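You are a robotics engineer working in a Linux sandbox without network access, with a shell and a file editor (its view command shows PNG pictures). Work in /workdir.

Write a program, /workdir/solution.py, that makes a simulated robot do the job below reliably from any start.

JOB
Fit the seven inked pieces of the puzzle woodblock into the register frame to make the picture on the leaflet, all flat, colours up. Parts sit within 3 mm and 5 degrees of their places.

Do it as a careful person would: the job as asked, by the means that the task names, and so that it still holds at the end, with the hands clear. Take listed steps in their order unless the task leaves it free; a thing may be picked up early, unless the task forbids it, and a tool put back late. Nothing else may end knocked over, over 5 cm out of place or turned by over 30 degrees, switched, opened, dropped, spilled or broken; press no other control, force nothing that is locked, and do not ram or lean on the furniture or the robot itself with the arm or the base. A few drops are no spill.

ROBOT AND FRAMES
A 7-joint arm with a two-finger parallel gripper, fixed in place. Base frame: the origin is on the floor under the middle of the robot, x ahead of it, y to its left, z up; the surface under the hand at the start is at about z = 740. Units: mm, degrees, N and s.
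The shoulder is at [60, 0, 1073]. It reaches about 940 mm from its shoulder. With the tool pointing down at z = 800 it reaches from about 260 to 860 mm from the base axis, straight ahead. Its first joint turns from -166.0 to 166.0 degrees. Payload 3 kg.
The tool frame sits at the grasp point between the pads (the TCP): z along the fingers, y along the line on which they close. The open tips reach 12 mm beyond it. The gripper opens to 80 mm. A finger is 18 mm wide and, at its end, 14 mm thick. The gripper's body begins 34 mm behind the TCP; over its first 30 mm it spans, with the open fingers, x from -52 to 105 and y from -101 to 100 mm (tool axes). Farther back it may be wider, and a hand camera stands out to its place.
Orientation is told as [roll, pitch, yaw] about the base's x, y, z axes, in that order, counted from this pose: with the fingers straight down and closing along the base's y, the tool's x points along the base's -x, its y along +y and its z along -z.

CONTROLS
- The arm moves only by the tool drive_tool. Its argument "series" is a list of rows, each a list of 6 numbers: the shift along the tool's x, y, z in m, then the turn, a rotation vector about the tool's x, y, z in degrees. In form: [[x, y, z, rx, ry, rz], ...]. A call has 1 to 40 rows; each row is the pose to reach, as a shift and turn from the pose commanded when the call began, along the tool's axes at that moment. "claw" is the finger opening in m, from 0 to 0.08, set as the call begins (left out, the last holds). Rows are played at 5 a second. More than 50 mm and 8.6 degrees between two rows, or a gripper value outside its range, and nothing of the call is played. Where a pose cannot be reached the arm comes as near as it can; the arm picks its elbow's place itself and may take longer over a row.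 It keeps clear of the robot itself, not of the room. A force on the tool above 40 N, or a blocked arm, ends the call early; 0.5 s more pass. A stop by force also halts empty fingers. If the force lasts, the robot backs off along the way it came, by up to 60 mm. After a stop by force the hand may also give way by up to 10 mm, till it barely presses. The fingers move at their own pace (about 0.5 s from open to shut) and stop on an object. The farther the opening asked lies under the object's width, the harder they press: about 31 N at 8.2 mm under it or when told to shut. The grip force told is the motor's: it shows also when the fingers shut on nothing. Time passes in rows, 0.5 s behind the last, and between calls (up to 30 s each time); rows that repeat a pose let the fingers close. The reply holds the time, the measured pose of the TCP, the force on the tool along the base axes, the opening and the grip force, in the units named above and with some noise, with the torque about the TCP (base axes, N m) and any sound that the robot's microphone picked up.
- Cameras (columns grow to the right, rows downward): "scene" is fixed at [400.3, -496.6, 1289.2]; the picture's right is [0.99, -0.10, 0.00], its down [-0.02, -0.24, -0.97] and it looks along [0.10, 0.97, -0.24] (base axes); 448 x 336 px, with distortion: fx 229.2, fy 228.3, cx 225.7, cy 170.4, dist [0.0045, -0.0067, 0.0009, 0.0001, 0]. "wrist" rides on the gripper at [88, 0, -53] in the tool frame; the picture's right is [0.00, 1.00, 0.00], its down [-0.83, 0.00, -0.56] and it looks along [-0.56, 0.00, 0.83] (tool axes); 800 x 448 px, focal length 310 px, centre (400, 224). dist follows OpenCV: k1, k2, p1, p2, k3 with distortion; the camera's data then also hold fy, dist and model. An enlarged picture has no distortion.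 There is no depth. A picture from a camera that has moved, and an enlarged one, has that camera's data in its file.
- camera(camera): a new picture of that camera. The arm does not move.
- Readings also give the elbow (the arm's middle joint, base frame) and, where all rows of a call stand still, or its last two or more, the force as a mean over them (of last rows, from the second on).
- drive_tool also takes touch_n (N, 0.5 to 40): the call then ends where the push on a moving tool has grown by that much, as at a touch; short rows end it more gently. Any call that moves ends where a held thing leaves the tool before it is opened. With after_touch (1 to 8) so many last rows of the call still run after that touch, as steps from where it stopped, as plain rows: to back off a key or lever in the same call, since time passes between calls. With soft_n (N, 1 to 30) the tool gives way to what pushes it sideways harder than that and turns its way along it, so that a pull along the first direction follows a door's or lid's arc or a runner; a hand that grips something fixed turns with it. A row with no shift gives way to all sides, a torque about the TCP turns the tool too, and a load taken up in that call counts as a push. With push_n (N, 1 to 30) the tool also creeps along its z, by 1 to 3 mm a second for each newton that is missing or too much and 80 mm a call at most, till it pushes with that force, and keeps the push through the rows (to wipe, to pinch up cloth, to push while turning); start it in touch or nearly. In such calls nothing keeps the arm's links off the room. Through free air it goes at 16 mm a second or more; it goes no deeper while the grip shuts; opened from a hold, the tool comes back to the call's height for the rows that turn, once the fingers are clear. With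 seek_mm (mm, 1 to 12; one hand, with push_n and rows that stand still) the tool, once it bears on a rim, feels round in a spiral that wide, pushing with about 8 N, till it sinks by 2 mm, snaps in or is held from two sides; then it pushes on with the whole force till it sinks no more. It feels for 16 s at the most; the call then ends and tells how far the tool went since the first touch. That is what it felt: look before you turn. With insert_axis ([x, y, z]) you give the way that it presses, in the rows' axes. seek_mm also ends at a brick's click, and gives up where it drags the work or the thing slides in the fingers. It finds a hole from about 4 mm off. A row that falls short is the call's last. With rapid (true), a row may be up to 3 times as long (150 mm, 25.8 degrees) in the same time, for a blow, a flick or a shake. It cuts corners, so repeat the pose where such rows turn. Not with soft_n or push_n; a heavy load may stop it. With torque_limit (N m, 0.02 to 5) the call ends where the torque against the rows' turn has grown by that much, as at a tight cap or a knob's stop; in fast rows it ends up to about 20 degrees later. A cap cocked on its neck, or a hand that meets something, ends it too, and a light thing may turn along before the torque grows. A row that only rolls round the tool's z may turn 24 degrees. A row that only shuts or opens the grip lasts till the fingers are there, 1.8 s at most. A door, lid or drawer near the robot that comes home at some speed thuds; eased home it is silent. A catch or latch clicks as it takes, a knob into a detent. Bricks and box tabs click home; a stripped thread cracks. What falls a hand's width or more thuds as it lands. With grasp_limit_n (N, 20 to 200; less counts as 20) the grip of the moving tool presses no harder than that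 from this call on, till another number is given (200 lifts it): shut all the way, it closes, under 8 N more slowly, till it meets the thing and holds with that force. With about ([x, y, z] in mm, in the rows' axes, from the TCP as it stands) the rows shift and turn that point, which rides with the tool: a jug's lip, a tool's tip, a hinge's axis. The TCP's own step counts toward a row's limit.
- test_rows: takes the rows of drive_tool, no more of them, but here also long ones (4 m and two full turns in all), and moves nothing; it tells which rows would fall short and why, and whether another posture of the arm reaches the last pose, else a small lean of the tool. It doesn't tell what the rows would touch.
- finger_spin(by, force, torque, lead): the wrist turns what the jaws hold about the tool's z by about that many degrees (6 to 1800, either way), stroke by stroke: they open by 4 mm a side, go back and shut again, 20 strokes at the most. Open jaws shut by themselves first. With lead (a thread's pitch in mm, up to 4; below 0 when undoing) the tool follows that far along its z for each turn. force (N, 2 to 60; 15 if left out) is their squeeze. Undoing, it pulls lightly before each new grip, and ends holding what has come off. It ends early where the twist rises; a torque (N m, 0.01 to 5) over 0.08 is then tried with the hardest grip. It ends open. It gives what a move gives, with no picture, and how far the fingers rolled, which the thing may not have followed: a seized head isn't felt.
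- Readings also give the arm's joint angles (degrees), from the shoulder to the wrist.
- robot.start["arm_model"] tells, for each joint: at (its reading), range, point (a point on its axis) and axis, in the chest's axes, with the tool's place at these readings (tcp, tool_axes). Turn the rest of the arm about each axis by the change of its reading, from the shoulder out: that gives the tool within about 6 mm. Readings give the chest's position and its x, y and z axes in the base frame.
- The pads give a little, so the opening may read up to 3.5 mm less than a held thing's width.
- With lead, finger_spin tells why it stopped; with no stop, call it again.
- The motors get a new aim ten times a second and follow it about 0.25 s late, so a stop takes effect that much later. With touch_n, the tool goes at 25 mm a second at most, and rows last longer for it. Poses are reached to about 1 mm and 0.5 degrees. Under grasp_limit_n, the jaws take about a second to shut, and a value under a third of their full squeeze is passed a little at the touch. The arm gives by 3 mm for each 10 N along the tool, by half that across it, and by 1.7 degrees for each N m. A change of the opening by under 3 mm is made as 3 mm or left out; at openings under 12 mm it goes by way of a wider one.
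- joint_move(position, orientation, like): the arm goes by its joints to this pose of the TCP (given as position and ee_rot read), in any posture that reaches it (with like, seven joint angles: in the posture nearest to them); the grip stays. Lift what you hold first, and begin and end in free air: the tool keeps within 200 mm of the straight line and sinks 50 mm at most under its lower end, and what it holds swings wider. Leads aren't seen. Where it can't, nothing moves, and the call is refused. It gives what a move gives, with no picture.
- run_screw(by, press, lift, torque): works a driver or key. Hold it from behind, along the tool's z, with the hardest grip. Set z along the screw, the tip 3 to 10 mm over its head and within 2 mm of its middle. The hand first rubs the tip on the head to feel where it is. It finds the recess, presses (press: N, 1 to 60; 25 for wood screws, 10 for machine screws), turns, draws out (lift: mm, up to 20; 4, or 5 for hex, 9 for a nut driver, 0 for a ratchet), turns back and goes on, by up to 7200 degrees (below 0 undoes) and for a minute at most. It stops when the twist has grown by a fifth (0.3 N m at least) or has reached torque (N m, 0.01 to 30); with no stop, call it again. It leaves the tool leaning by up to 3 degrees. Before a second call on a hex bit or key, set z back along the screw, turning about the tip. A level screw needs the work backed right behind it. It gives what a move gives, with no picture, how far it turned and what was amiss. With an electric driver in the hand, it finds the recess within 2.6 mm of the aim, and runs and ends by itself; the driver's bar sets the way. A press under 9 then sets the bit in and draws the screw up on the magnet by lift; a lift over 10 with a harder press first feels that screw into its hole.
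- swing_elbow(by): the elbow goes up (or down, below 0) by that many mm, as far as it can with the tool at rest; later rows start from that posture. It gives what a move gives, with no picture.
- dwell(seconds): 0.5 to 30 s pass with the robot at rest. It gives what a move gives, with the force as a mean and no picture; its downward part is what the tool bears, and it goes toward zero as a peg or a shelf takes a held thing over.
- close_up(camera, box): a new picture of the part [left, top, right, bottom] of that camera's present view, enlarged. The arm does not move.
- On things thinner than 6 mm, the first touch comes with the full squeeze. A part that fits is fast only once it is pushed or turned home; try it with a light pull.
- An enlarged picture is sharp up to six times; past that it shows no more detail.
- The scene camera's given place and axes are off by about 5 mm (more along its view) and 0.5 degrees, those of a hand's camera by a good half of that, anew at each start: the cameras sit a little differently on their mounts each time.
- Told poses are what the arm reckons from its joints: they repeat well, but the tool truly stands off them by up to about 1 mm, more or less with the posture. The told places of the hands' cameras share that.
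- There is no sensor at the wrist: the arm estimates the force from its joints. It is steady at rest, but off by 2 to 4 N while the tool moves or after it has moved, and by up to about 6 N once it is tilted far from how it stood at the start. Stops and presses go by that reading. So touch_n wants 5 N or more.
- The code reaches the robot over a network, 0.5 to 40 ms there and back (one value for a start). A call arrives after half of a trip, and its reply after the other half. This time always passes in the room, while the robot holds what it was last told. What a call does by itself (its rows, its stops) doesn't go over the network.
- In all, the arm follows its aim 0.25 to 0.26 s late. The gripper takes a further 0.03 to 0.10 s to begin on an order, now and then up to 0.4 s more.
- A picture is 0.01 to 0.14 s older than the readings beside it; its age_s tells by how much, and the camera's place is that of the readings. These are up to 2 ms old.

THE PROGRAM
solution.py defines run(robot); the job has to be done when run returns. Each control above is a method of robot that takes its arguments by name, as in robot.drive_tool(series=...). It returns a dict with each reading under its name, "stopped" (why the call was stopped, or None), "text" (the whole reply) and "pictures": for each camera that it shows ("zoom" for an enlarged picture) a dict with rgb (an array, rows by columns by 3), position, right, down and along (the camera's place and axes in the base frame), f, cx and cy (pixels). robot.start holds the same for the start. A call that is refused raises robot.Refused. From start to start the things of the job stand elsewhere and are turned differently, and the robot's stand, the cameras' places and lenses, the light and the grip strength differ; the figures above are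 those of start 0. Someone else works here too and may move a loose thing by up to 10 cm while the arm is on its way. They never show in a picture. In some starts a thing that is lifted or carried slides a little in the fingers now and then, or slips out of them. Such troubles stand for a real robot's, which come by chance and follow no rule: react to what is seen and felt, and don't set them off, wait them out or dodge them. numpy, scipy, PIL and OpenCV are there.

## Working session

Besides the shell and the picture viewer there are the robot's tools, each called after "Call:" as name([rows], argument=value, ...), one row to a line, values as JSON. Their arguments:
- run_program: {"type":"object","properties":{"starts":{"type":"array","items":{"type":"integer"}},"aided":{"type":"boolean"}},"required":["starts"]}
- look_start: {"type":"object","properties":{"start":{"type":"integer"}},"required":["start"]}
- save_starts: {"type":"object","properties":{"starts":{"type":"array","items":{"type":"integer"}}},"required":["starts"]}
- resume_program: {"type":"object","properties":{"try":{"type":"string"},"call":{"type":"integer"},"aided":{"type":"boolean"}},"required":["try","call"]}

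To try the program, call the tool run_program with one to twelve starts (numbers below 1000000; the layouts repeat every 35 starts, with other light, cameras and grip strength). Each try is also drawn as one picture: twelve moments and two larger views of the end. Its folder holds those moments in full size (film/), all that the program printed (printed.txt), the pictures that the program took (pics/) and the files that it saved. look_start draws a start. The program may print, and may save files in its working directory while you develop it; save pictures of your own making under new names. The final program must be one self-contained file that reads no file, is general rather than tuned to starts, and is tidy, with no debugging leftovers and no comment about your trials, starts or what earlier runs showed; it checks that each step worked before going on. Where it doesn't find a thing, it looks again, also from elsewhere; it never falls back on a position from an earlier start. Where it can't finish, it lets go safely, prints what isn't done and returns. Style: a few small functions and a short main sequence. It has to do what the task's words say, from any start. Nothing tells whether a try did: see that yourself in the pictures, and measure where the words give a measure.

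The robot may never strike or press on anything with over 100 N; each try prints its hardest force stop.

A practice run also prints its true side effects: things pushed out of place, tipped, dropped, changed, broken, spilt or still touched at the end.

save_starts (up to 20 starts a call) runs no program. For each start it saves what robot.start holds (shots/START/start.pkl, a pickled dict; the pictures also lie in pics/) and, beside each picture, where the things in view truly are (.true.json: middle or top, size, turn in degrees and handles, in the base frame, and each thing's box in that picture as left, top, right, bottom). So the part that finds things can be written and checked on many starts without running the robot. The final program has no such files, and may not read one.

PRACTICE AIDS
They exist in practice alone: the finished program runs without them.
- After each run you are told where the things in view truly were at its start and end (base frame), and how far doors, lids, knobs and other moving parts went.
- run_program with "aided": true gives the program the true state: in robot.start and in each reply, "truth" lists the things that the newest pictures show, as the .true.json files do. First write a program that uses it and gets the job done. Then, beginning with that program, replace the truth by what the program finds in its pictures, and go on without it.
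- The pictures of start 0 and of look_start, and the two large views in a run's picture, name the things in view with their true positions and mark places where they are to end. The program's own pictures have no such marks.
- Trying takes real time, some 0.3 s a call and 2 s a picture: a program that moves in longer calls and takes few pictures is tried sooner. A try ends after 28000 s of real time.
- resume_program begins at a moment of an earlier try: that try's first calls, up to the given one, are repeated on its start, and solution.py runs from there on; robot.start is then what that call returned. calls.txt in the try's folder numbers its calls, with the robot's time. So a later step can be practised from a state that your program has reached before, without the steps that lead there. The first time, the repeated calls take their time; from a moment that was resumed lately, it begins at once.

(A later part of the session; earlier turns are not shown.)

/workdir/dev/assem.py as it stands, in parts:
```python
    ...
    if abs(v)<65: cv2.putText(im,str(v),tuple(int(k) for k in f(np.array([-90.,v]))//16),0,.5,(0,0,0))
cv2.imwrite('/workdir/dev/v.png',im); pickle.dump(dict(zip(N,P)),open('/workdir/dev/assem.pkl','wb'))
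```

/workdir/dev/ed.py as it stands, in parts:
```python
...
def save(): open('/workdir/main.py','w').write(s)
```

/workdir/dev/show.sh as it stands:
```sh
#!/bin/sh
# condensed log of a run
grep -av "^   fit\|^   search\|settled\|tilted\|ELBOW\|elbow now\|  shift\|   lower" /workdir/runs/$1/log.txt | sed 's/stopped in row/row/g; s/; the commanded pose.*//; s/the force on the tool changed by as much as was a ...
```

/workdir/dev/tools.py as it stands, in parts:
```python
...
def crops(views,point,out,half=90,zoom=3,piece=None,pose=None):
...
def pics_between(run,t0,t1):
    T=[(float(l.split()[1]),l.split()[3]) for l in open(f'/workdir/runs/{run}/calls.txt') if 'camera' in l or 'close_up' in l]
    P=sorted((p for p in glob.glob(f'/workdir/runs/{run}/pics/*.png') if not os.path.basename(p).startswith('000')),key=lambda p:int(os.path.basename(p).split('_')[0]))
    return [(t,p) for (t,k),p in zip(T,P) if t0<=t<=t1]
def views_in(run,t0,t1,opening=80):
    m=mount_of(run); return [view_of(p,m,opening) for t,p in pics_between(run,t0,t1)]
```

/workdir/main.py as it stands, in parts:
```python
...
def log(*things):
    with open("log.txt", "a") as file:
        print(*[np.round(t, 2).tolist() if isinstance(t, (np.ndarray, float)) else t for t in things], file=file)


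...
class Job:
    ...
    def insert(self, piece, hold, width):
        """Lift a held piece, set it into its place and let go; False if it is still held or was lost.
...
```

Call:
run_program(starts=[45,49,62,63,64,65,67,68,69,51,37,48])

```text
start 45: the program ran to its end; ended at 521 s after 325 calls; force stops 0; side effects: none; picture: runs/025_start45/film.png
truly, at the start (base frame, mm): sea piece middle [522.0, 222.0, 752.0], turned 162.0 degrees; hull piece middle [313.0, 384.0, 752.0], turned -7.0 degrees; sail piece middle [817.0, 184.0, 752.0], turned 153.0 degrees; headland piece middle [279.0, 506.0, 752.0], turned -65.0 degrees; sun piece middle [648.0, 261.0, 752.0], turned -64.0 degrees; sky piece middle [476.0, 737.0, 752.0], turned 146.0 degrees; cloud piece middle [253.0, 644.0, 752.0], turned -163.0 degrees
truly, at the end (base frame, mm): sea piece middle [464.0, 414.0, 761.0], turned -47.0 degrees; hull piece middle [459.0, 445.0, 761.0], turned -47.0 degrees; sail piece middle [493.0, 478.0, 761.0], turned -47.0 degrees; headland piece middle [521.0, 405.0, 761.0], turned -46.0 degrees; sun piece middle [540.0, 425.0, 761.0], turned -48.0 degrees; sky piece middle [538.0, 433.0, 761.0], turned -47.0 degrees; cloud piece middle [472.0, 492.0, 761.0], turned -47.0 degrees
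All seven pieces are in place.

start 49: the program ran to its end; ended at 645 s after 421 calls; force stops 0; side effects: none; picture: runs/025_start49/film.png
truly, at the start (base frame, mm): sea piece middle [716.0, 83.0, 752.0], turned -80.0 degrees; hull piece middle [584.0, 573.0, 752.0], turned 49.0 degrees; sail piece middle [416.0, 240.0, 752.0], turned 84.0 degrees; headland piece middle [467.0, 648.0, 752.0], turned 2.0 degrees; sun piece middle [555.0, 185.0, 752.0], turned 23.0 degrees; sky piece middle [177.0, 620.0, 752.0], turned -100.0 degrees; cloud piece middle [430.0, 791.0, 752.0], turned 163.0 degrees
truly, at the end (base frame, mm): sea piece middle [521.0, 364.0, 761.0], turned -45.0 degrees; hull piece middle [515.0, 395.0, 761.0], turned -45.0 degrees; sail piece middle [548.0, 429.0, 761.0], turned -45.0 degrees; headland piece middle [578.0, 358.0, 761.0], turned -45.0 degrees; sun piece middle [596.0, 377.0, 761.0], turned -44.0 degrees; sky piece middle [594.0, 385.0, 761.0], turned -45.0 degrees; cloud piece middle [524.0, 442.0, 761.0], turned -45.0 degrees
All seven pieces are in place.

start 62: the program ran to its end; ended at 582 s after 358 calls; force stops 0; side effects: none; picture: runs/025_start62/film.png
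truly, at the start (base frame, mm): sea piece middle [543.0, -366.0, 752.0], turned 93.0 degrees; hull piece middle [501.0, -59.0, 752.0], turned 95.0 degrees; sail piece middle [660.0, -318.0, 752.0], turned -54.0 degrees; headland piece middle [445.0, 85.0, 752.0], turned -101.0 degrees; sun piece middle [761.0, -426.0, 752.0], turned -59.0 degrees; sky piece middle [665.0, 112.0, 752.0], turned -106.0 degrees; cloud piece middle [604.0, 283.0, 752.0], turned -39.0 degrees
truly, at the end (base frame, mm): sea piece middle [576.0, -115.0, 761.0], turned -92.0 degrees; hull piece middle [595.0, -89.0, 761.0], turned -93.0 degrees; sail piece middle [642.0, -90.0, 761.0], turned -92.0 degrees; headland piece middle [610.0, -161.0, 761.0], turned -92.0 degrees; sun piece middle [636.0, -160.0, 761.0], turned -92.0 degrees; sky piece middle [640.0, -154.0, 761.0], turned -92.0 degrees; cloud piece middle [636.0, -65.0, 761.0], turned -93.0 degrees
All seven pieces are in place.

start 63: the program ran to its end; ended at 467 s after 298 calls; force stops 0; side effects: none; picture: runs/025_start63/film.png
truly, at the start (base frame, mm): sea piece middle [189.0, -808.0, 752.0], turned 113.0 degrees; hull piece middle [531.0, -244.0, 752.0], turned 52.0 degrees; sail piece middle [221.0, -436.0, 752.0], turned 144.0 degrees; headland piece middle [336.0, -289.0, 752.0], turned -2.0 degrees; sun piece middle [385.0, -673.0, 752.0], turned -24.0 degrees; sky piece middle [618.0, -343.0, 752.0], turned 45.0 degrees; cloud piece middle [460.0, -130.0, 752.0], turned 101.0 degrees
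truly, at the end (base frame, mm): sea piece middle [391.0, -451.0, 761.0], turned -130.0 degrees; hull piece middle [422.0, -442.0, 761.0], turned -130.0 degrees; sail piece middle [459.0, -471.0, 761.0], turned -130.0 degrees; headland piece middle [390.0, -508.0, 761.0], turned -129.0 degrees; sun piece middle [411.0, -525.0, 761.0], turned -127.0 degrees; sky piece middle [419.0, -522.0, 761.0], turned -129.0 degrees; cloud piece middle [469.0, -449.0, 761.0], turned -131.0 degrees
All seven pieces are in place.

start 64: the program ran to its end; ended at 645 s after 407 calls; force stops 0; side effects: none; picture: runs/025_start64/film.png
truly, at the start (base frame, mm): sea piece middle [445.0, -22.0, 752.0], turned 139.0 degrees; hull piece middle [520.0, 315.0, 752.0], turned -97.0 degrees; sail piece middle [764.0, -178.0, 752.0], turned -150.0 degrees; headland piece middle [608.0, 374.0, 752.0], turned 169.0 degrees; sun piece middle [444.0, -149.0, 752.0], turned 98.0 degrees; sky piece middle [675.0, 559.0, 752.0], turned 148.0 degrees; cloud piece middle [749.0, 345.0, 752.0], turned 167.0 degrees
truly, at the end (base frame, mm): sea piece middle [574.0, 90.0, 761.0], turned -87.0 degrees; hull piece middle [590.0, 117.0, 761.0], turned -87.0 degrees; sail piece middle [638.0, 120.0, 761.0], turned -87.0 degrees; headland piece middle [612.0, 46.0, 761.0], turned -87.0 degrees; sun piece middle [638.0, 49.0, 761.0], turned -87.0 degrees; sky piece middle [642.0, 56.0, 761.0], turned -87.0 degrees; cloud piece middle [629.0, 144.0, 761.0], turned -88.0 degrees
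All seven pieces are in place.

start 65: the program ran to its end; ended at 473 s after 303 calls; force stops 0; side effects: none; picture: runs/025_start65/film.png
truly, at the start (base frame, mm): sea piece middle [384.0, 49.0, 752.0], turned -104.0 degrees; hull piece middle [624.0, 320.0, 752.0], turned 89.0 degrees; sail piece middle [674.0, -204.0, 752.0], turned 0.0 degrees; headland piece middle [506.0, 423.0, 752.0], turned 131.0 degrees; sun piece middle [651.0, -111.0, 752.0], turned -27.0 degrees; sky piece middle [747.0, 184.0, 752.0], turned 98.0 degrees; cloud piece middle [748.0, 459.0, 752.0], turned 53.0 degrees
truly, at the end (base frame, mm): sea piece middle [558.0, 84.0, 761.0], turned -90.0 degrees; hull piece middle [576.0, 110.0, 761.0], turned -91.0 degrees; sail piece middle [623.0, 110.0, 761.0], turned -90.0 degrees; headland piece middle [593.0, 39.0, 761.0], turned -90.0 degrees; sun piece middle [620.0, 39.0, 761.0], turned -90.0 degrees; sky piece middle [624.0, 46.0, 761.0], turned -90.0 degrees; cloud piece middle [616.0, 134.0, 761.0], turned -90.0 degrees
All seven pieces are in place.

start 67: the program ran to its end; ended at 2894 s after 1890 calls; force stops 0; side effects: none; picture: runs/025_start67/film.png
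truly, at the start (base frame, mm): sea piece middle [584.0, 247.0, 752.0], turned -146.0 degrees; hull piece middle [440.0, 287.0, 752.0], turned 113.0 degrees; sail piece middle [671.0, 158.0, 752.0], turned 15.0 degrees; headland piece middle [424.0, 659.0, 752.0], turned 33.0 degrees; sun piece middle [780.0, 193.0, 752.0], turned 143.0 degrees; sky piece middle [603.0, 587.0, 752.0], turned 124.0 degrees; cloud piece middle [191.0, 487.0, 752.0], turned -17.0 degrees
truly, at the end (base frame, mm): sea piece middle [520.0, 415.0, 761.0], turned -45.0 degrees; hull piece middle [533.0, 473.0, 761.0], turned 17.0 degrees; sail piece middle [531.0, 189.0, 752.0], turned -118.0 degrees; headland piece middle [577.0, 410.0, 761.0], turned -45.0 degrees; sun piece middle [595.0, 429.0, 761.0], turned -45.0 degrees; sky piece middle [594.0, 437.0, 761.0], turned -45.0 degrees; cloud piece middle [524.0, 494.0, 761.0], turned -45.0 degrees
Not in place: hull, headland, sail

start 68: the program ran to its end; ended at 456 s after 293 calls; force stops 0; side effects: none; picture: runs/025_start68/film.png
truly, at the start (base frame, mm): sea piece middle [692.0, -160.0, 752.0], turned -1.0 degrees; hull piece middle [449.0, 41.0, 752.0], turned -126.0 degrees; sail piece middle [398.0, -162.0, 752.0], turned -150.0 degrees; headland piece middle [446.0, 240.0, 752.0], turned 136.0 degrees; sun piece middle [679.0, -238.0, 752.0], turned 153.0 degrees; sky piece middle [698.0, 209.0, 752.0], turned 72.0 degrees; cloud piece middle [747.0, 353.0, 752.0], turned -54.0 degrees
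truly, at the end (base frame, mm): sea piece middle [572.0, -12.0, 761.0], turned -87.0 degrees; hull piece middle [589.0, 15.0, 761.0], turned -87.0 degrees; sail piece middle [637.0, 19.0, 761.0], turned -87.0 degrees; headland piece middle [610.0, -55.0, 761.0], turned -87.0 degrees; sun piece middle [636.0, -53.0, 761.0], turned -88.0 degrees; sky piece middle [640.0, -45.0, 761.0], turned -88.0 degrees; cloud piece middle [628.0, 43.0, 761.0], turned -87.0 degrees
All seven pieces are in place.

start 69: the program ran to its end; ended at 511 s after 322 calls; force stops 1, the hardest at 40 N; side effects: none; picture: runs/025_start69/film.png
truly, at the start (base frame, mm): sea piece middle [328.0, -532.0, 752.0], turned -161.0 degrees; hull piece middle [577.0, -146.0, 752.0], turned 36.0 degrees; sail piece middle [417.0, -666.0, 752.0], turned -132.0 degrees; headland piece middle [486.0, 17.0, 752.0], turned 17.0 degrees; sun piece middle [324.0, -381.0, 752.0], turned 84.0 degrees; sky piece middle [600.0, -443.0, 752.0], turned 174.0 degrees; cloud piece middle [707.0, -227.0, 752.0], turned -51.0 degrees
truly, at the end (base frame, mm): sea piece middle [477.0, -311.0, 761.0], turned -131.0 degrees; hull piece middle [507.0, -302.0, 761.0], turned -131.0 degrees; sail piece middle [544.0, -333.0, 761.0], turned -131.0 degrees; headland piece middle [474.0, -368.0, 761.0], turned -131.0 degrees; sun piece middle [496.0, -385.0, 761.0], turned -129.0 degrees; sky piece middle [504.0, -382.0, 761.0], turned -131.0 degrees; cloud piece middle [554.0, -310.0, 761.0], turned -132.0 degrees
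All seven pieces are in place.

start 51: the program ran to its end; ended at 501 s after 320 calls; force stops 0; side effects: none; picture: runs/025_start51/film.png
truly, at the start (base frame, mm): sea piece middle [654.0, 294.0, 752.0], turned 23.0 degrees; hull piece middle [304.0, 549.0, 752.0], turned -56.0 degrees; sail piece middle [363.0, 362.0, 752.0], turned -90.0 degrees; headland piece middle [432.0, 629.0, 752.0], turned -111.0 degrees; sun piece middle [647.0, 487.0, 752.0], turned 90.0 degrees; sky piece middle [365.0, 702.0, 752.0], turned -143.0 degrees; cloud piece middle [471.0, 781.0, 752.0], turned 162.0 degrees
truly, at the end (base frame, mm): sea piece middle [479.0, 410.0, 761.0], turned -47.0 degrees; hull piece middle [473.0, 441.0, 761.0], turned -47.0 degrees; sail piece middle [508.0, 475.0, 761.0], turned -47.0 degrees; headland piece middle [535.0, 402.0, 761.0], turned -47.0 degrees; sun piece middle [553.0, 421.0, 761.0], turned -48.0 degrees; sky piece middle [551.0, 428.0, 761.0], turned -47.0 degrees; cloud piece middle [485.0, 487.0, 761.0], turned -47.0 degrees
All seven pieces are in place.

start 37: the program ran to its end; ended at 433 s after 309 calls; force stops 0; side effects: none; picture: runs/025_start37/film.png
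truly, at the start (base frame, mm): sea piece middle [720.0, -43.0, 752.0], turned -6.0 degrees; hull piece middle [422.0, 218.0, 752.0], turned -17.0 degrees; sail piece middle [387.0, 103.0, 752.0], turned -26.0 degrees; headland piece middle [478.0, 553.0, 752.0], turned -121.0 degrees; sun piece middle [828.0, -151.0, 752.0], turned 44.0 degrees; sky piece middle [611.0, 414.0, 752.0], turned 35.0 degrees; cloud piece middle [677.0, 644.0, 752.0], turned 85.0 degrees
truly, at the end (base frame, mm): sea piece middle [554.0, 213.0, 761.0], turned -85.0 degrees; hull piece middle [568.0, 241.0, 761.0], turned -85.0 degrees; sail piece middle [616.0, 247.0, 761.0], turned -84.0 degrees; headland piece middle [594.0, 172.0, 761.0], turned -85.0 degrees; sun piece middle [619.0, 177.0, 761.0], turned -85.0 degrees; sky piece middle [622.0, 183.0, 761.0], turned -84.0 degrees; cloud piece middle [677.0, 644.0, 752.0], turned 85.0 degrees
Not in place: cloud

start 48: the program ran to its end; ended at 552 s after 345 calls; force stops 0; side effects: none; picture: runs/025_start48/film.png
truly, at the start (base frame, mm): sea piece middle [716.0, -165.0, 752.0], turned 38.0 degrees; hull piece middle [485.0, 108.0, 752.0], turned -2.0 degrees; sail piece middle [437.0, -2.0, 752.0], turned 30.0 degrees; headland piece middle [618.0, 240.0, 752.0], turned 168.0 degrees; sun piece middle [553.0, -226.0, 752.0], turned 44.0 degrees; sky piece middle [637.0, 384.0, 752.0], turned 138.0 degrees; cloud piece middle [894.0, 273.0, 752.0], turned -46.0 degrees
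truly, at the end (base frame, mm): sea piece middle [601.0, 17.0, 761.0], turned -94.0 degrees; hull piece middle [620.0, 42.0, 761.0], turned -94.0 degrees; sail piece middle [668.0, 41.0, 761.0], turned -93.0 degrees; headland piece middle [635.0, -30.0, 761.0], turned -94.0 degrees; sun piece middle [660.0, -29.0, 761.0], turned -93.0 degrees; sky piece middle [664.0, -23.0, 761.0], turned -93.0 degrees; cloud piece middle [662.0, 65.0, 761.0], turned -93.0 degrees
All seven pieces are in place.
```

```bash
cd /workdir && dev/show.sh 025_start67 150 | grep -av "   test" | head -70; echo ======; dev/show.sh 025_start37 190 | tail -22 | head -16; echo =====; dev/show.sh 025_start69 170 | grep -a -B5 -A6 "FORCE"
```

```text
frame 1.2 546.0 448.0 135
calibrate [-3.6 -0.6 0 0 0 -1.5 3.3 -0.1 -0.3 0] rms 0 0.1
lettering 0 0.2
leaflet 0.6 75.0 512.5 0
calibrate [1.9 -1.2 0 0 -1.4 -2.6 3.1 -0.1 -0.2 0] rms 0.1 0.2
calibrate [0 0 0 0 -1.4 -2.6 3.0 -0.1 -0.2 0] rms 0 0.2
FRAME [549.5 443.6 761.2 -44.8 0 0] LEAFLET [963.9 755.9 740 -44.9 0 0]
LOCATED hull [439.3 285.8 763.1 112.7 0 0]  J [46.0 1.4 -8.7 148.7 0.7 29.6 -0.5] t 57.4
  take hull True 22.4 23.3 35.3 [-0.4 -0.4 -0.2 0 0 0]
  NA [514.0 446.5 807.1 -44.8 0 0] [-2.1 -5.3 0.3 4.7 0 -0.1] row 22: SLIP
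  LOST hull [511.4 441.6 807.3] 75.8
   body hull 0.3 [615.6 251.2 740.6]
LOCATED sea [578.4 246.6 763.0 -146.0 0 0]  J [35.0 14.9 -9.5 129.4 4.4 35.8 -3.2] t 163.4
  take sea True 34.0 34.1 34.2 [0.1 -0.3 0.1 0.2 0.2 0.1]
  hold [30.7 0.7 3.6 178.9 0.4 0.1]
LOCATED sea [521.4 410.5 772.2 -44.8 0 0]  J [25.4 35.2 16.2 97.6 -12.2 49.0 -105.3] t 213.1
LOCATED headland [431.8 657.9 763.2 33.0 0 0]  J [59.2 42.4 1.8 83.2 -1.2 54.4 0.7] t 219.9
  take headland True 27.7 28.8 35.0 [-0.4 0 0 0.1 0 0]
  hold [-9.6 -2.3 8.3 6.6 0.8 0.1]
LOCATED headland [577.3 403.3 772.6 -45.0 0 0]  J [27.8 34.8 13.4 97.9 -10 48.6 -106.5] t 257.5
  push headland 102 0.3
  pushed [0.4 -0.3 0 -0.1 0.2 0.2]
  after push headland [-1.5 -0.8 -0.1 -0.3 0 0]
LOCATED sail [674.6 150.2 763.5 15.0 0 0]  J [32.0 24.0 -18.9 116.4 11.7 41.5 -8.0] t 287.5
  take sail True 70.1 71.2 35.4 [0.2 -0.2 0 0 0.1 0.2]
  hold [7.5 7.0 6.4 -0.4 0.6 0]
  NA [554.1 473.4 795.8 -45.2 0.6 0] [0.2 0.2 6.8 0 0 0] row 7: TOUCH
  hold [7.7 7.1 6.6 -0.4 0.8 -0.1]
  NA [554.3 473.4 796.0 -45.3 0.8 -0.1] [0 0 6.4 0.2 0 0] row 7: TOUCH
  hold [7.8 7.3 6.8 -0.4 1.0 -0.1]
  NA [554.6 473.4 796.2 -45.3 1.0 -0.1] [0.4 0.4 6.3 -0.3 0 -0.2] row 8: TOUCH
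  hold [7.5 7.3 6.6 -0.5 1.0 -0.1]
  NA [554.4 473.6 796.0 -45.4 1.0 -0.1] [0.4 0.2 6.6 0 0.1 0] row 7: TOUCH
LOCATED sail [675.5 151.3 763.4 14.1 0 0]  J [29.1 23.8 -15.9 115.8 9.6 41.9 -6.1] t 357.3
  take sail True 70.1 71.2 35.0 [0.4 0.1 -0.2 -0.1 -0.2 0.2]
  hold [8.7 7.3 6.6 -0.4 0.3 0]
  NA [555.2 472.9 796.0 -45.3 0.3 0] [0 0.4 6.3 -0.2 -0.1 -0.1] row 7: TOUCH
  hold [8.2 7.4 6.3 -0.6 0.3 0]
  NA [555.0 473.2 795.7 -45.5 0.3 0] [-0.1 0 6.8 0 -0.1 -0.1] row 7: TOUCH
  hold [8.6 7.1 6.2 -0.6 0.2 0]
  NA [554.9 472.7 795.6 -45.5 0.2 0] [0.4 -0.2 6.8 0 0 0] row 7: TOUCH
  hold [8.4 7.4 5.8 -0.6 0.4 0]
  NA [555.1 473.1 795.2 -45.5 0.4 0] [-0.4 0.1 7.1 -0.1 -0.1 0] row 7: TOUCH
LOCATED sail [675.7 151.3 763.5 14.4 0 0]  J [26.5 24.0 -13.2 115.3 8.6 41.7 -6.2] t 433.7
  take sail True 70.1 71.2 34.7 [0.8 0.3 -0.6 0 0 0]
  hold [8.1 7.1 6.3 0 0.1 -0.1]
  NA [554.6 473.0 795.7 -44.9 0.1 -0.1] [0.4 0.2 6.8 0.1 -0.1 0] row 7: TOUCH
  hold [8.2 7.3 6.4 -0.2 0.2 -0.2]
  NA [554.8 473.1 795.8 -45.1 0.2 -0.2] [0 0.3 6.6 0 0.1 -0.1] row 7: TOUCH
  hold [8.2 7.3 6.3 -0.3 0.4 -0.2]
  NA [554.8 473.1 795.7 -45.1 0.4 -0.2] [0 0 6.8 0 0 0] row 8: TOUCH
  hold [8.1 7.2 6.3 -0.4 0.6 -0.3]
  NA [554.7 473.2 795.7 -45.3 0.6 -0.3] [0.5 0.8 6.8 0 -0.1 0] row 7: TOUCH
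LOCATED sail [675.0 150.9 763.5 14.5 0 0]  J [25.7 23.7 -12.3 116.1 7.7 41.0 -5.1] t 498.5
  take sail True 70.1 71.2 35.3 [0 -0.2 0 0.1 -0.3 0.2]
  hold [8.2 7.3 7.2 0.2 4.4 0]
  NA [554.9 473.1 796.6 -44.6 4.4 0] [0.2 0.7 6.7 0 0 -0.1] row 7: TOUCH
  hold [7.8 7.5 7.4 0 4.7 -0.1]
  NA [554.8 473.6 796.8 -44.9 4.7 -0.1] [0.2 0.9 6.7 0.2 -0.1 0] row 7: TOUCH
  hold [8.1 7.4 7.4 -0.1 4.9 -0.2]
  NA [554.8 473.3 796.8 -45.0 4.9 -0.2] [0.5 0.6 6.4 0 0 0] row 8: TOUCH
  hold [8.3 7.5 7.4 -0.1 5.1 -0.3]
  NA [555.1 473.2 796.8 -45.0 5.1 -0.3] [0 0.1 6.5 -0.1 0 -0.1] row 7: TOUCH
LOCATED sail [677.1 151.5 763.4 14.4 0 0]  J [24.4 23.6 -11.1 115.5 7.0 41.7 -4.9] t 571.3
  take sail True 70.1 71.2 34.8 [0.3 -0.2 -0.6 -0.2 0 0]
  hold [8.1 7.1 5.7 -0.2 0.3 -0.1]
  NA [554.7 473.1 795.1 -45.1 0.3 -0.1] [0 0.6 6.8 0 -0.1 -0.1] row 7: TOUCH
  hold [7.7 7.5 5.4 -0.5 0.5 -0.2]
  NA [554.7 473.6 794.8 -45.4 0.5 -0.2] [0 0.4 7.0 -0.1 0 -0.3] row 7: TOUCH
  hold [7.8 7.5 5.7 -0.4 0.4 -0.2]
======
   test would fall short: row 2 3 4 5 (row 2: the arm is stretched; short by 32.0 mm and 19.0 degrees; another posture of the arm reaches the last pose)
   test would fall short: row 2 3 4 5 (row 2: the arm is stretched; short by 32.0 mm and 19.0 degrees; another posture of the arm reaches the last pose)
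   test would fall short: row 2 3 4 5 (row 2: the arm is stretched; short by 32.0 mm and 19.0 degrees; another posture of the arm reaches the last pose)
   test would fall short: row 2 3 4 5 (row 2: the arm is stretched; short by 36.0 mm and 21.0 degrees; another posture of the arm reaches the last pose)
   test would fall short: row 2 3 4 5 (row 2: the arm is stretched; short by 36.0 mm and 21.0 degrees; another posture of the arm reaches the last pose)
   test would fall short: row 2 3 4 5 (row 2: the arm is stretched; short by 36.0 mm and 21.0 degrees; another posture of the arm reaches the last pose)
   test would fall short: row 2 3 4 5 (row 2: the arm is stretched; short by 36.0 mm and 21.0 degrees; another posture of the arm reaches the last pose)
   test would fall short: row 2 3 4 5 (row 2: the arm is stretched; short by 33.0 mm and 20 degrees; another posture of the arm reaches the last pose)
   test would fall short: row 2 3 4 5 (row 2: the arm is stretched; short by 33.0 mm and 20 degrees; another posture of the arm reaches the last pose)
   test would fall short: row 2 3 4 5 (row 2: the arm is stretched; short by 33.0 mm and 20 degrees; another posture of the arm reaches the last pose)
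   test would fall short: row 2 3 4 5 (row 2: the arm is stretched; short by 33.0 mm and 20 degrees; another posture of the arm reaches the last pose)
   test would fall short: row 2 3 4 5 (row 2: the arm is stretched; short by 38.0 mm and 22.0 degrees; another posture of the arm reaches the last pose)
   test would fall short: row 2 3 4 5 (row 2: the arm is stretched; short by 38.0 mm and 22.0 degrees; another posture of the arm reaches the last pose)
   test would fall short: row 2 3 4 5 (row 2: the arm is stretched; short by 38.0 mm and 22.0 degrees; another posture of the arm reaches the last pose)
   test would fall short: row 2 3 4 5 (row 2: the arm is stretched; short by 38.0 mm and 22.0 degrees; another posture of the arm reaches the last pose)
END hull True [0.3 -0.9 0.2 0.2 0 0]
=====
  hold [10.1 14.2 3.5 -179.5 -0.1 0.2]
LOCATED sky [513.6 -386.3 772.3 -130.7 0 0]  J [-35.8 19.5 -4.5 122.3 2.4 38.3 -114.8] t 397.9
LOCATED sun [324.7 -381.2 763.5 83.8 0 0]  J [-30.7 -0.2 -24.5 150.8 0 29.1 0] t 404.8
  take sun True 34.4 35.8 45.4 [-0.7 0 0.2 0 0 0]
  hold [1.1 1.1 7.8 6.7 0.9 0.1]
  NA [495.9 -386.0 784.9 -124.0 0.9 0.1] [0.2 -0.1 0.6 0 0 -0.1] row 1: FORCE 40 N 
LOCATED sun [496.4 -385.0 773.0 -129.1 0 0]  J [-46.2 19.6 5.9 122.2 -2.4 38.3 -111.7] t 458.8
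LOCATED cloud [707.7 -214.2 763.4 -50.6 0 0]  J [-14.5 30.2 -4.3 104.1 3.4 45.9 -2.2] t 464.8
  take cloud True 49.0 49.9 45.2 [0.1 0 0.7 0 -0.3 0]
  hold [0.8 20.6 7.6 60.1 2.9 0]
LOCATED cloud [567.7 -309.1 772.2 -132.2 0 0]  J [-41.7 19.5 1.4 122.2 -0.8 38.2 -112.5] t 504.3
END hull True [0.4 -1.0 0 -0.1 0 0]
```

View /workdir/runs/025_start67/film.png

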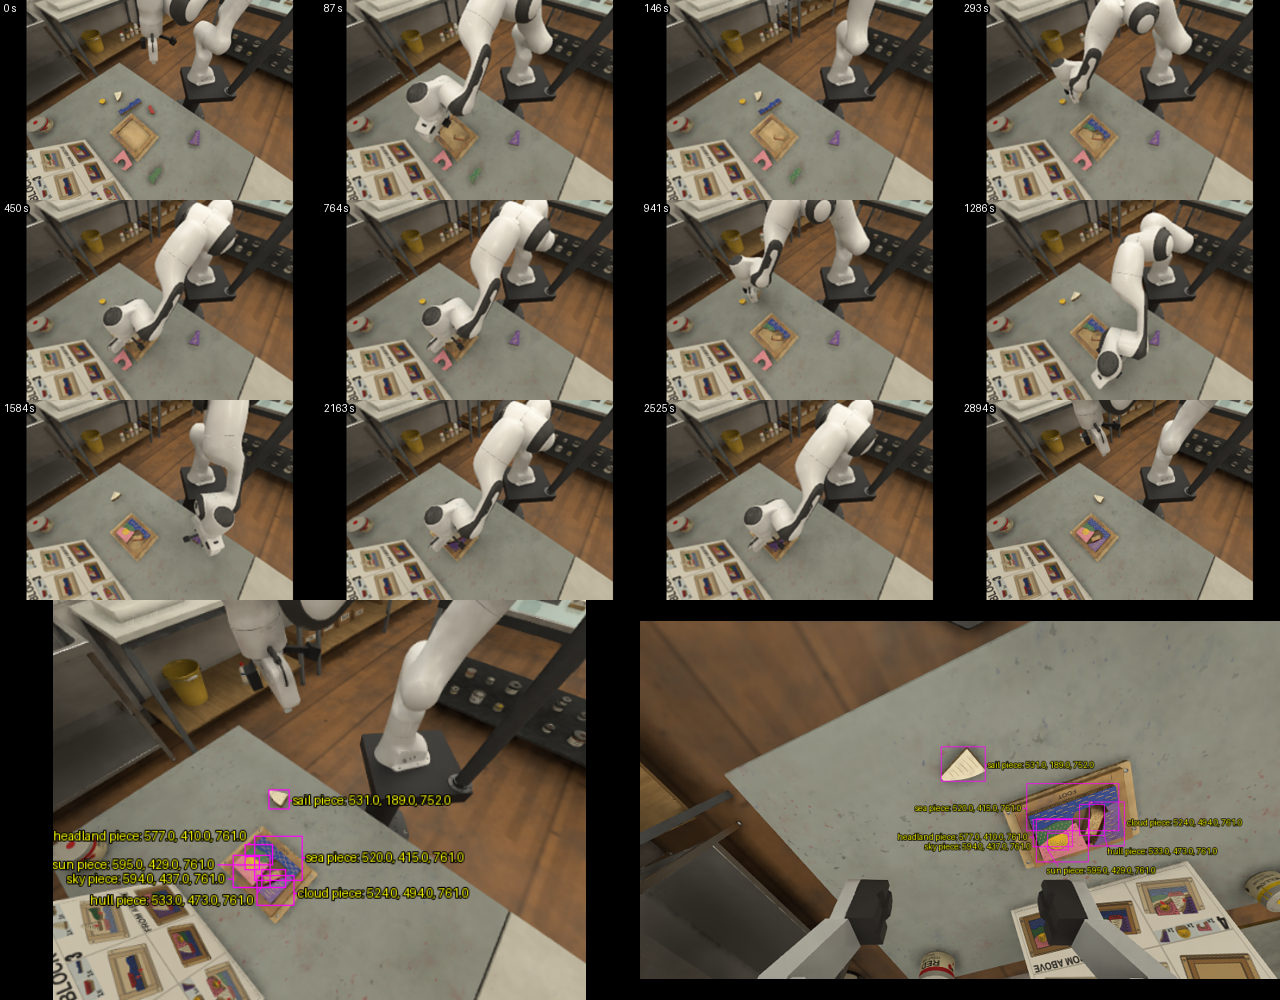

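```bash
cd /workdir && grep -a -A32 "LOST hull" runs/025_start67/log.txt | cut -c1-140; python3 - <<'EOF'
import sys; sys.path.insert(0,'dev')
from tools import *
P=pics_between('025_start67',75,125); print(P)
V=views_in('025_start67',75,125)
crops(V[:4],(533,473,765),'dev/v.png',half=130,zoom=1); a=np.array(Image.open('dev/v.png'))
crops(V[3:7],(533,473,765),'dev/v.png',half=130,zoom=1); b=np.array(Image.open('dev/v.png'))
Image.fromarray(np.vstack([a,b])).resize((1560,780),Image.BICUBIC).save('dev/v.png')
import shutil,os
os.makedirs('dev/case67',exist_ok=True)
for t,p in P[:7]: shutil.copy(p,'dev/case67'); shutil.copy(p.replace('.png','.json'),'dev/case67')
EOF
```

```text
  LOST hull [511.4, 441.6, 807.3] 75.8
   search (39, 36, 20) 763.1 0.08 589.53 349.23 228
   search (39, 36, 20) 772.1 0.06 586.33 346.03 222
   search (39, 36, 20) 784.1 0.07 591.13 549.23 120
   search (39, 36, 20) 795.2 0.08 592.73 547.63 120
   search (62, 5, 23) 763.1 0.42 509.53 467.63 168
   fit hull 2 sight 1.0 share 0.47 rms 0.94 shift [9.56, -5.02, 9.23, -0.51, -1.17, -2.02]
   search (62, 5, 23) 772.1 0.38 517.53 462.83 168
   fit hull 2 sight 1.0 share 0.47 rms 0.86 shift [1.55, -0.22, 0.23, -0.47, -1.23, -2.05]
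   search (62, 5, 23) 784.1 0.26 507.93 403.63 132
   fit hull 2 sight 1.0 share 0.32 rms 0.42 shift [0.77, 1.03, -5.06, 0.39, -9.4, 11.71]
   search (62, 5, 23) 795.2 0.34 575.13 470.83 318
   fit hull 2 sight 1.0 share 0.4 rms 0.39 shift [-6.88, -6.62, 2.25, -2.73, 8.87, -8.67]
   search (39, 36, 20) 763.1 0.1 588.81 352.55 228
   search (62, 5, 23) 763.1 0.43 601.61 440.55 312
   fit hull 1 sight 1.0 share 0.46 rms 0.24 shift [-6.05, -1.48, 4.34, -2.83, 0.2, -7.61]
   fit hull 5 sight 1.0 share 0.13 rms 2.67 shift [-2.64, 6.59, 4.49, 0.05, 4.1, -16.16]
   search (39, 36, 20) 763.1 0.08 590.41 352.55 228
   search (39, 36, 20) 772.1 0.06 566.41 592.55 0
   search (39, 36, 20) 784.1 0.03 564.81 578.15 24
   search (39, 36, 20) 795.2 0.03 588.81 550.95 114
   search (62, 5, 23) 763.1 0.34 659.21 414.95 84
   fit hull 5 sight 0.75 share 0.24 rms 2.42 shift [0.67, 2.43, -5.85, -2.93, -0.19, 9.0]
   search (62, 5, 23) 772.1 0.34 512.01 464.55 168
   fit hull 5 sight 1.0 share 0.38 rms 0.97 shift [3.78, -0.82, 0.15, -0.02, -0.22, -0.86]
   search (62, 5, 23) 784.1 0.19 520.01 469.35 42
   search (62, 5, 23) 795.2 0.19 521.61 458.15 42
   body hull 0.32 [615.64, 251.21, 740.65]
   fit sea 1 sight 0.62 share 1.0 rms 0.17 shift [-0.03, 0.37, 0.69, -0.16, 0.08, -0.3]
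   fit sea 1 sight 0.62 share 1.0 rms 0.26 shift [0.51, -0.32, 0.12, 0.17, -0.03, -0.05]
   fit headland 1 sight 1.0 share 1.0 rms 0.21 shift [0.32, -1.5, 0.85, 0.19, 0.32, 0.06]
   fit headland 1 sight 1.0 share 1.0 rms 0.27 shift [-0.07, 1.29, 0.12, -0.21, 0.02, 0.04]
   search (78, 1, 8) 763.1 0.09 656.01 579.75 156
[(83.5, '/workdir/runs/025_start67/pics/059_zoom.png'), (89.2, '/workdir/runs/025_start67/pics/064_zoom.png'), (96.0, '/workdir/runs/025_start67/pics/069_wrist.png'), (102.0, '/workdir/runs/025_start67/pics/074_wrist.png'), (106.8, '/workdir/runs/025_start67/pics/079_wrist.png'), (116.1, '/workdir/runs/025_start67/pics/084_wrist.png'), (122.2, '/workdir/runs/025_start67/pics/089_wrist.png')]
```

View /workdir/dev/v.png

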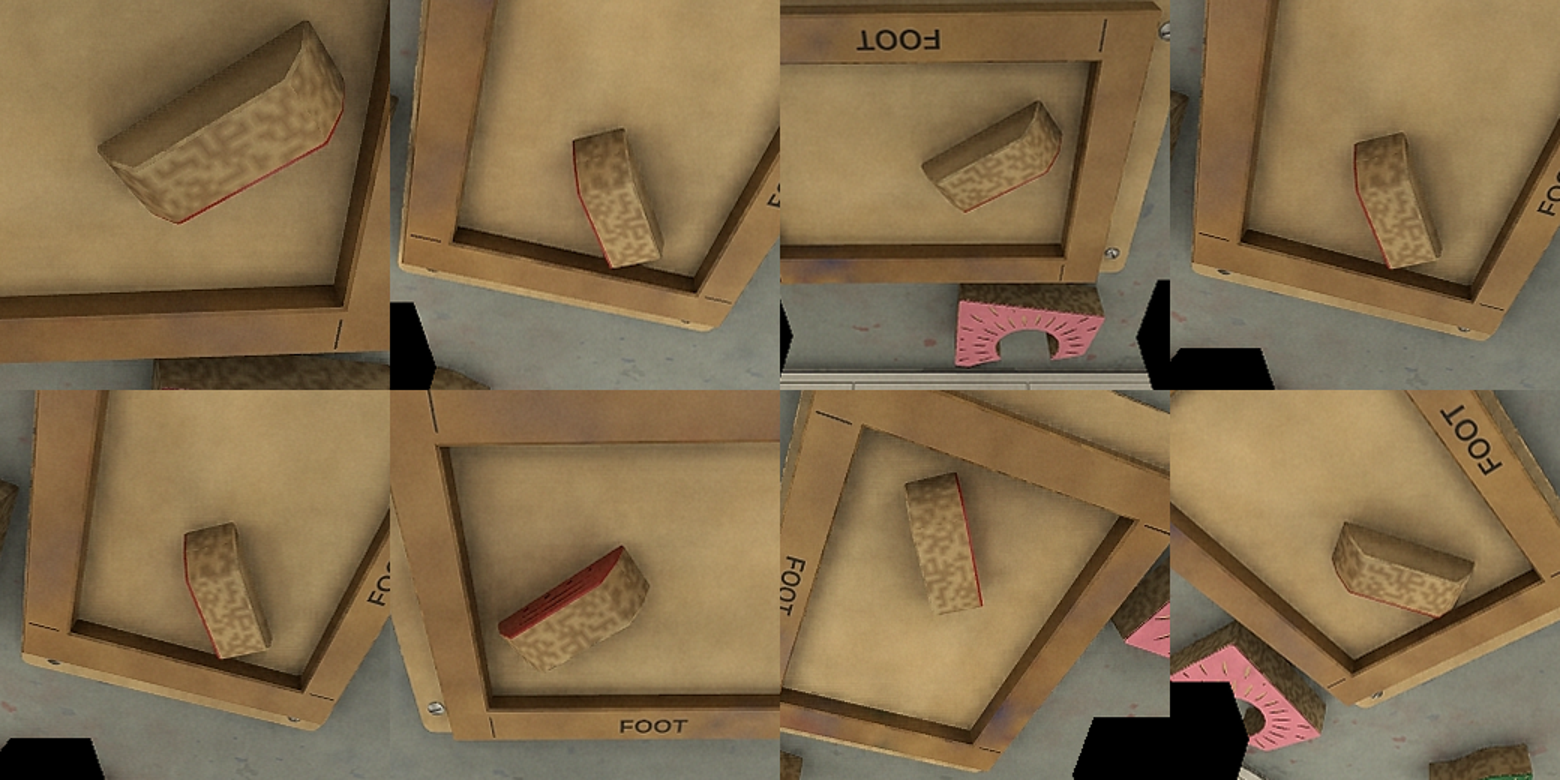

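```bash
cd /workdir && cat > dev/tex.py <<'EOF'
import sys; sys.path.insert(0,'/workdir/dev')
from tools import *
V=views_in('025_start67',90,125)
def mottle(rgb,s0=0.9,s1=2.2):
    L=np.log(np.nan_to_num(rgb,nan=100).sum(-1)+60)
    gy,gx=(gaussian_filter(L,s0,order=o) for o in ((1,0),(0,1)))
    xx,yy,xy=(gaussian_filter(a,s1) for a in (gx*gx,gy*gy,gx*gy))
    lo=np.sqrt(np.maximum((xx+yy)/2-np.hypot((xx-yy)/2,xy),0)); hi=np.sqrt(xx+yy)
    return lo,hi
rows=[]
crops(V,(533,453,765),'dev/v.png',half=150,zoom=1); rows.append(np.array(Image.open('dev/v.png')))
M=[mottle(v.rgb) for v in V]
for k in (0,1):
    for v,m in zip(V,M):
        print(np.median(m[k])); v.rgb=np.repeat(np.clip(m[k]/np.median(m[k])*50,0,255)[...,None],3,-1)
    crops(V,(533,453,765),'dev/v.png',half=150,zoom=1); rows.append(np.array(Image.open('dev/v.png')))
Image.fromarray(np.vstack(rows)).save('dev/v.png')
EOF
python3 dev/tex.py
```

```text
0.0053569106
0.00521008
0.0050536953
0.0049327533
0.0047093406
0.00957179
0.009538156
0.009311691
0.008766906
0.0083705615
```

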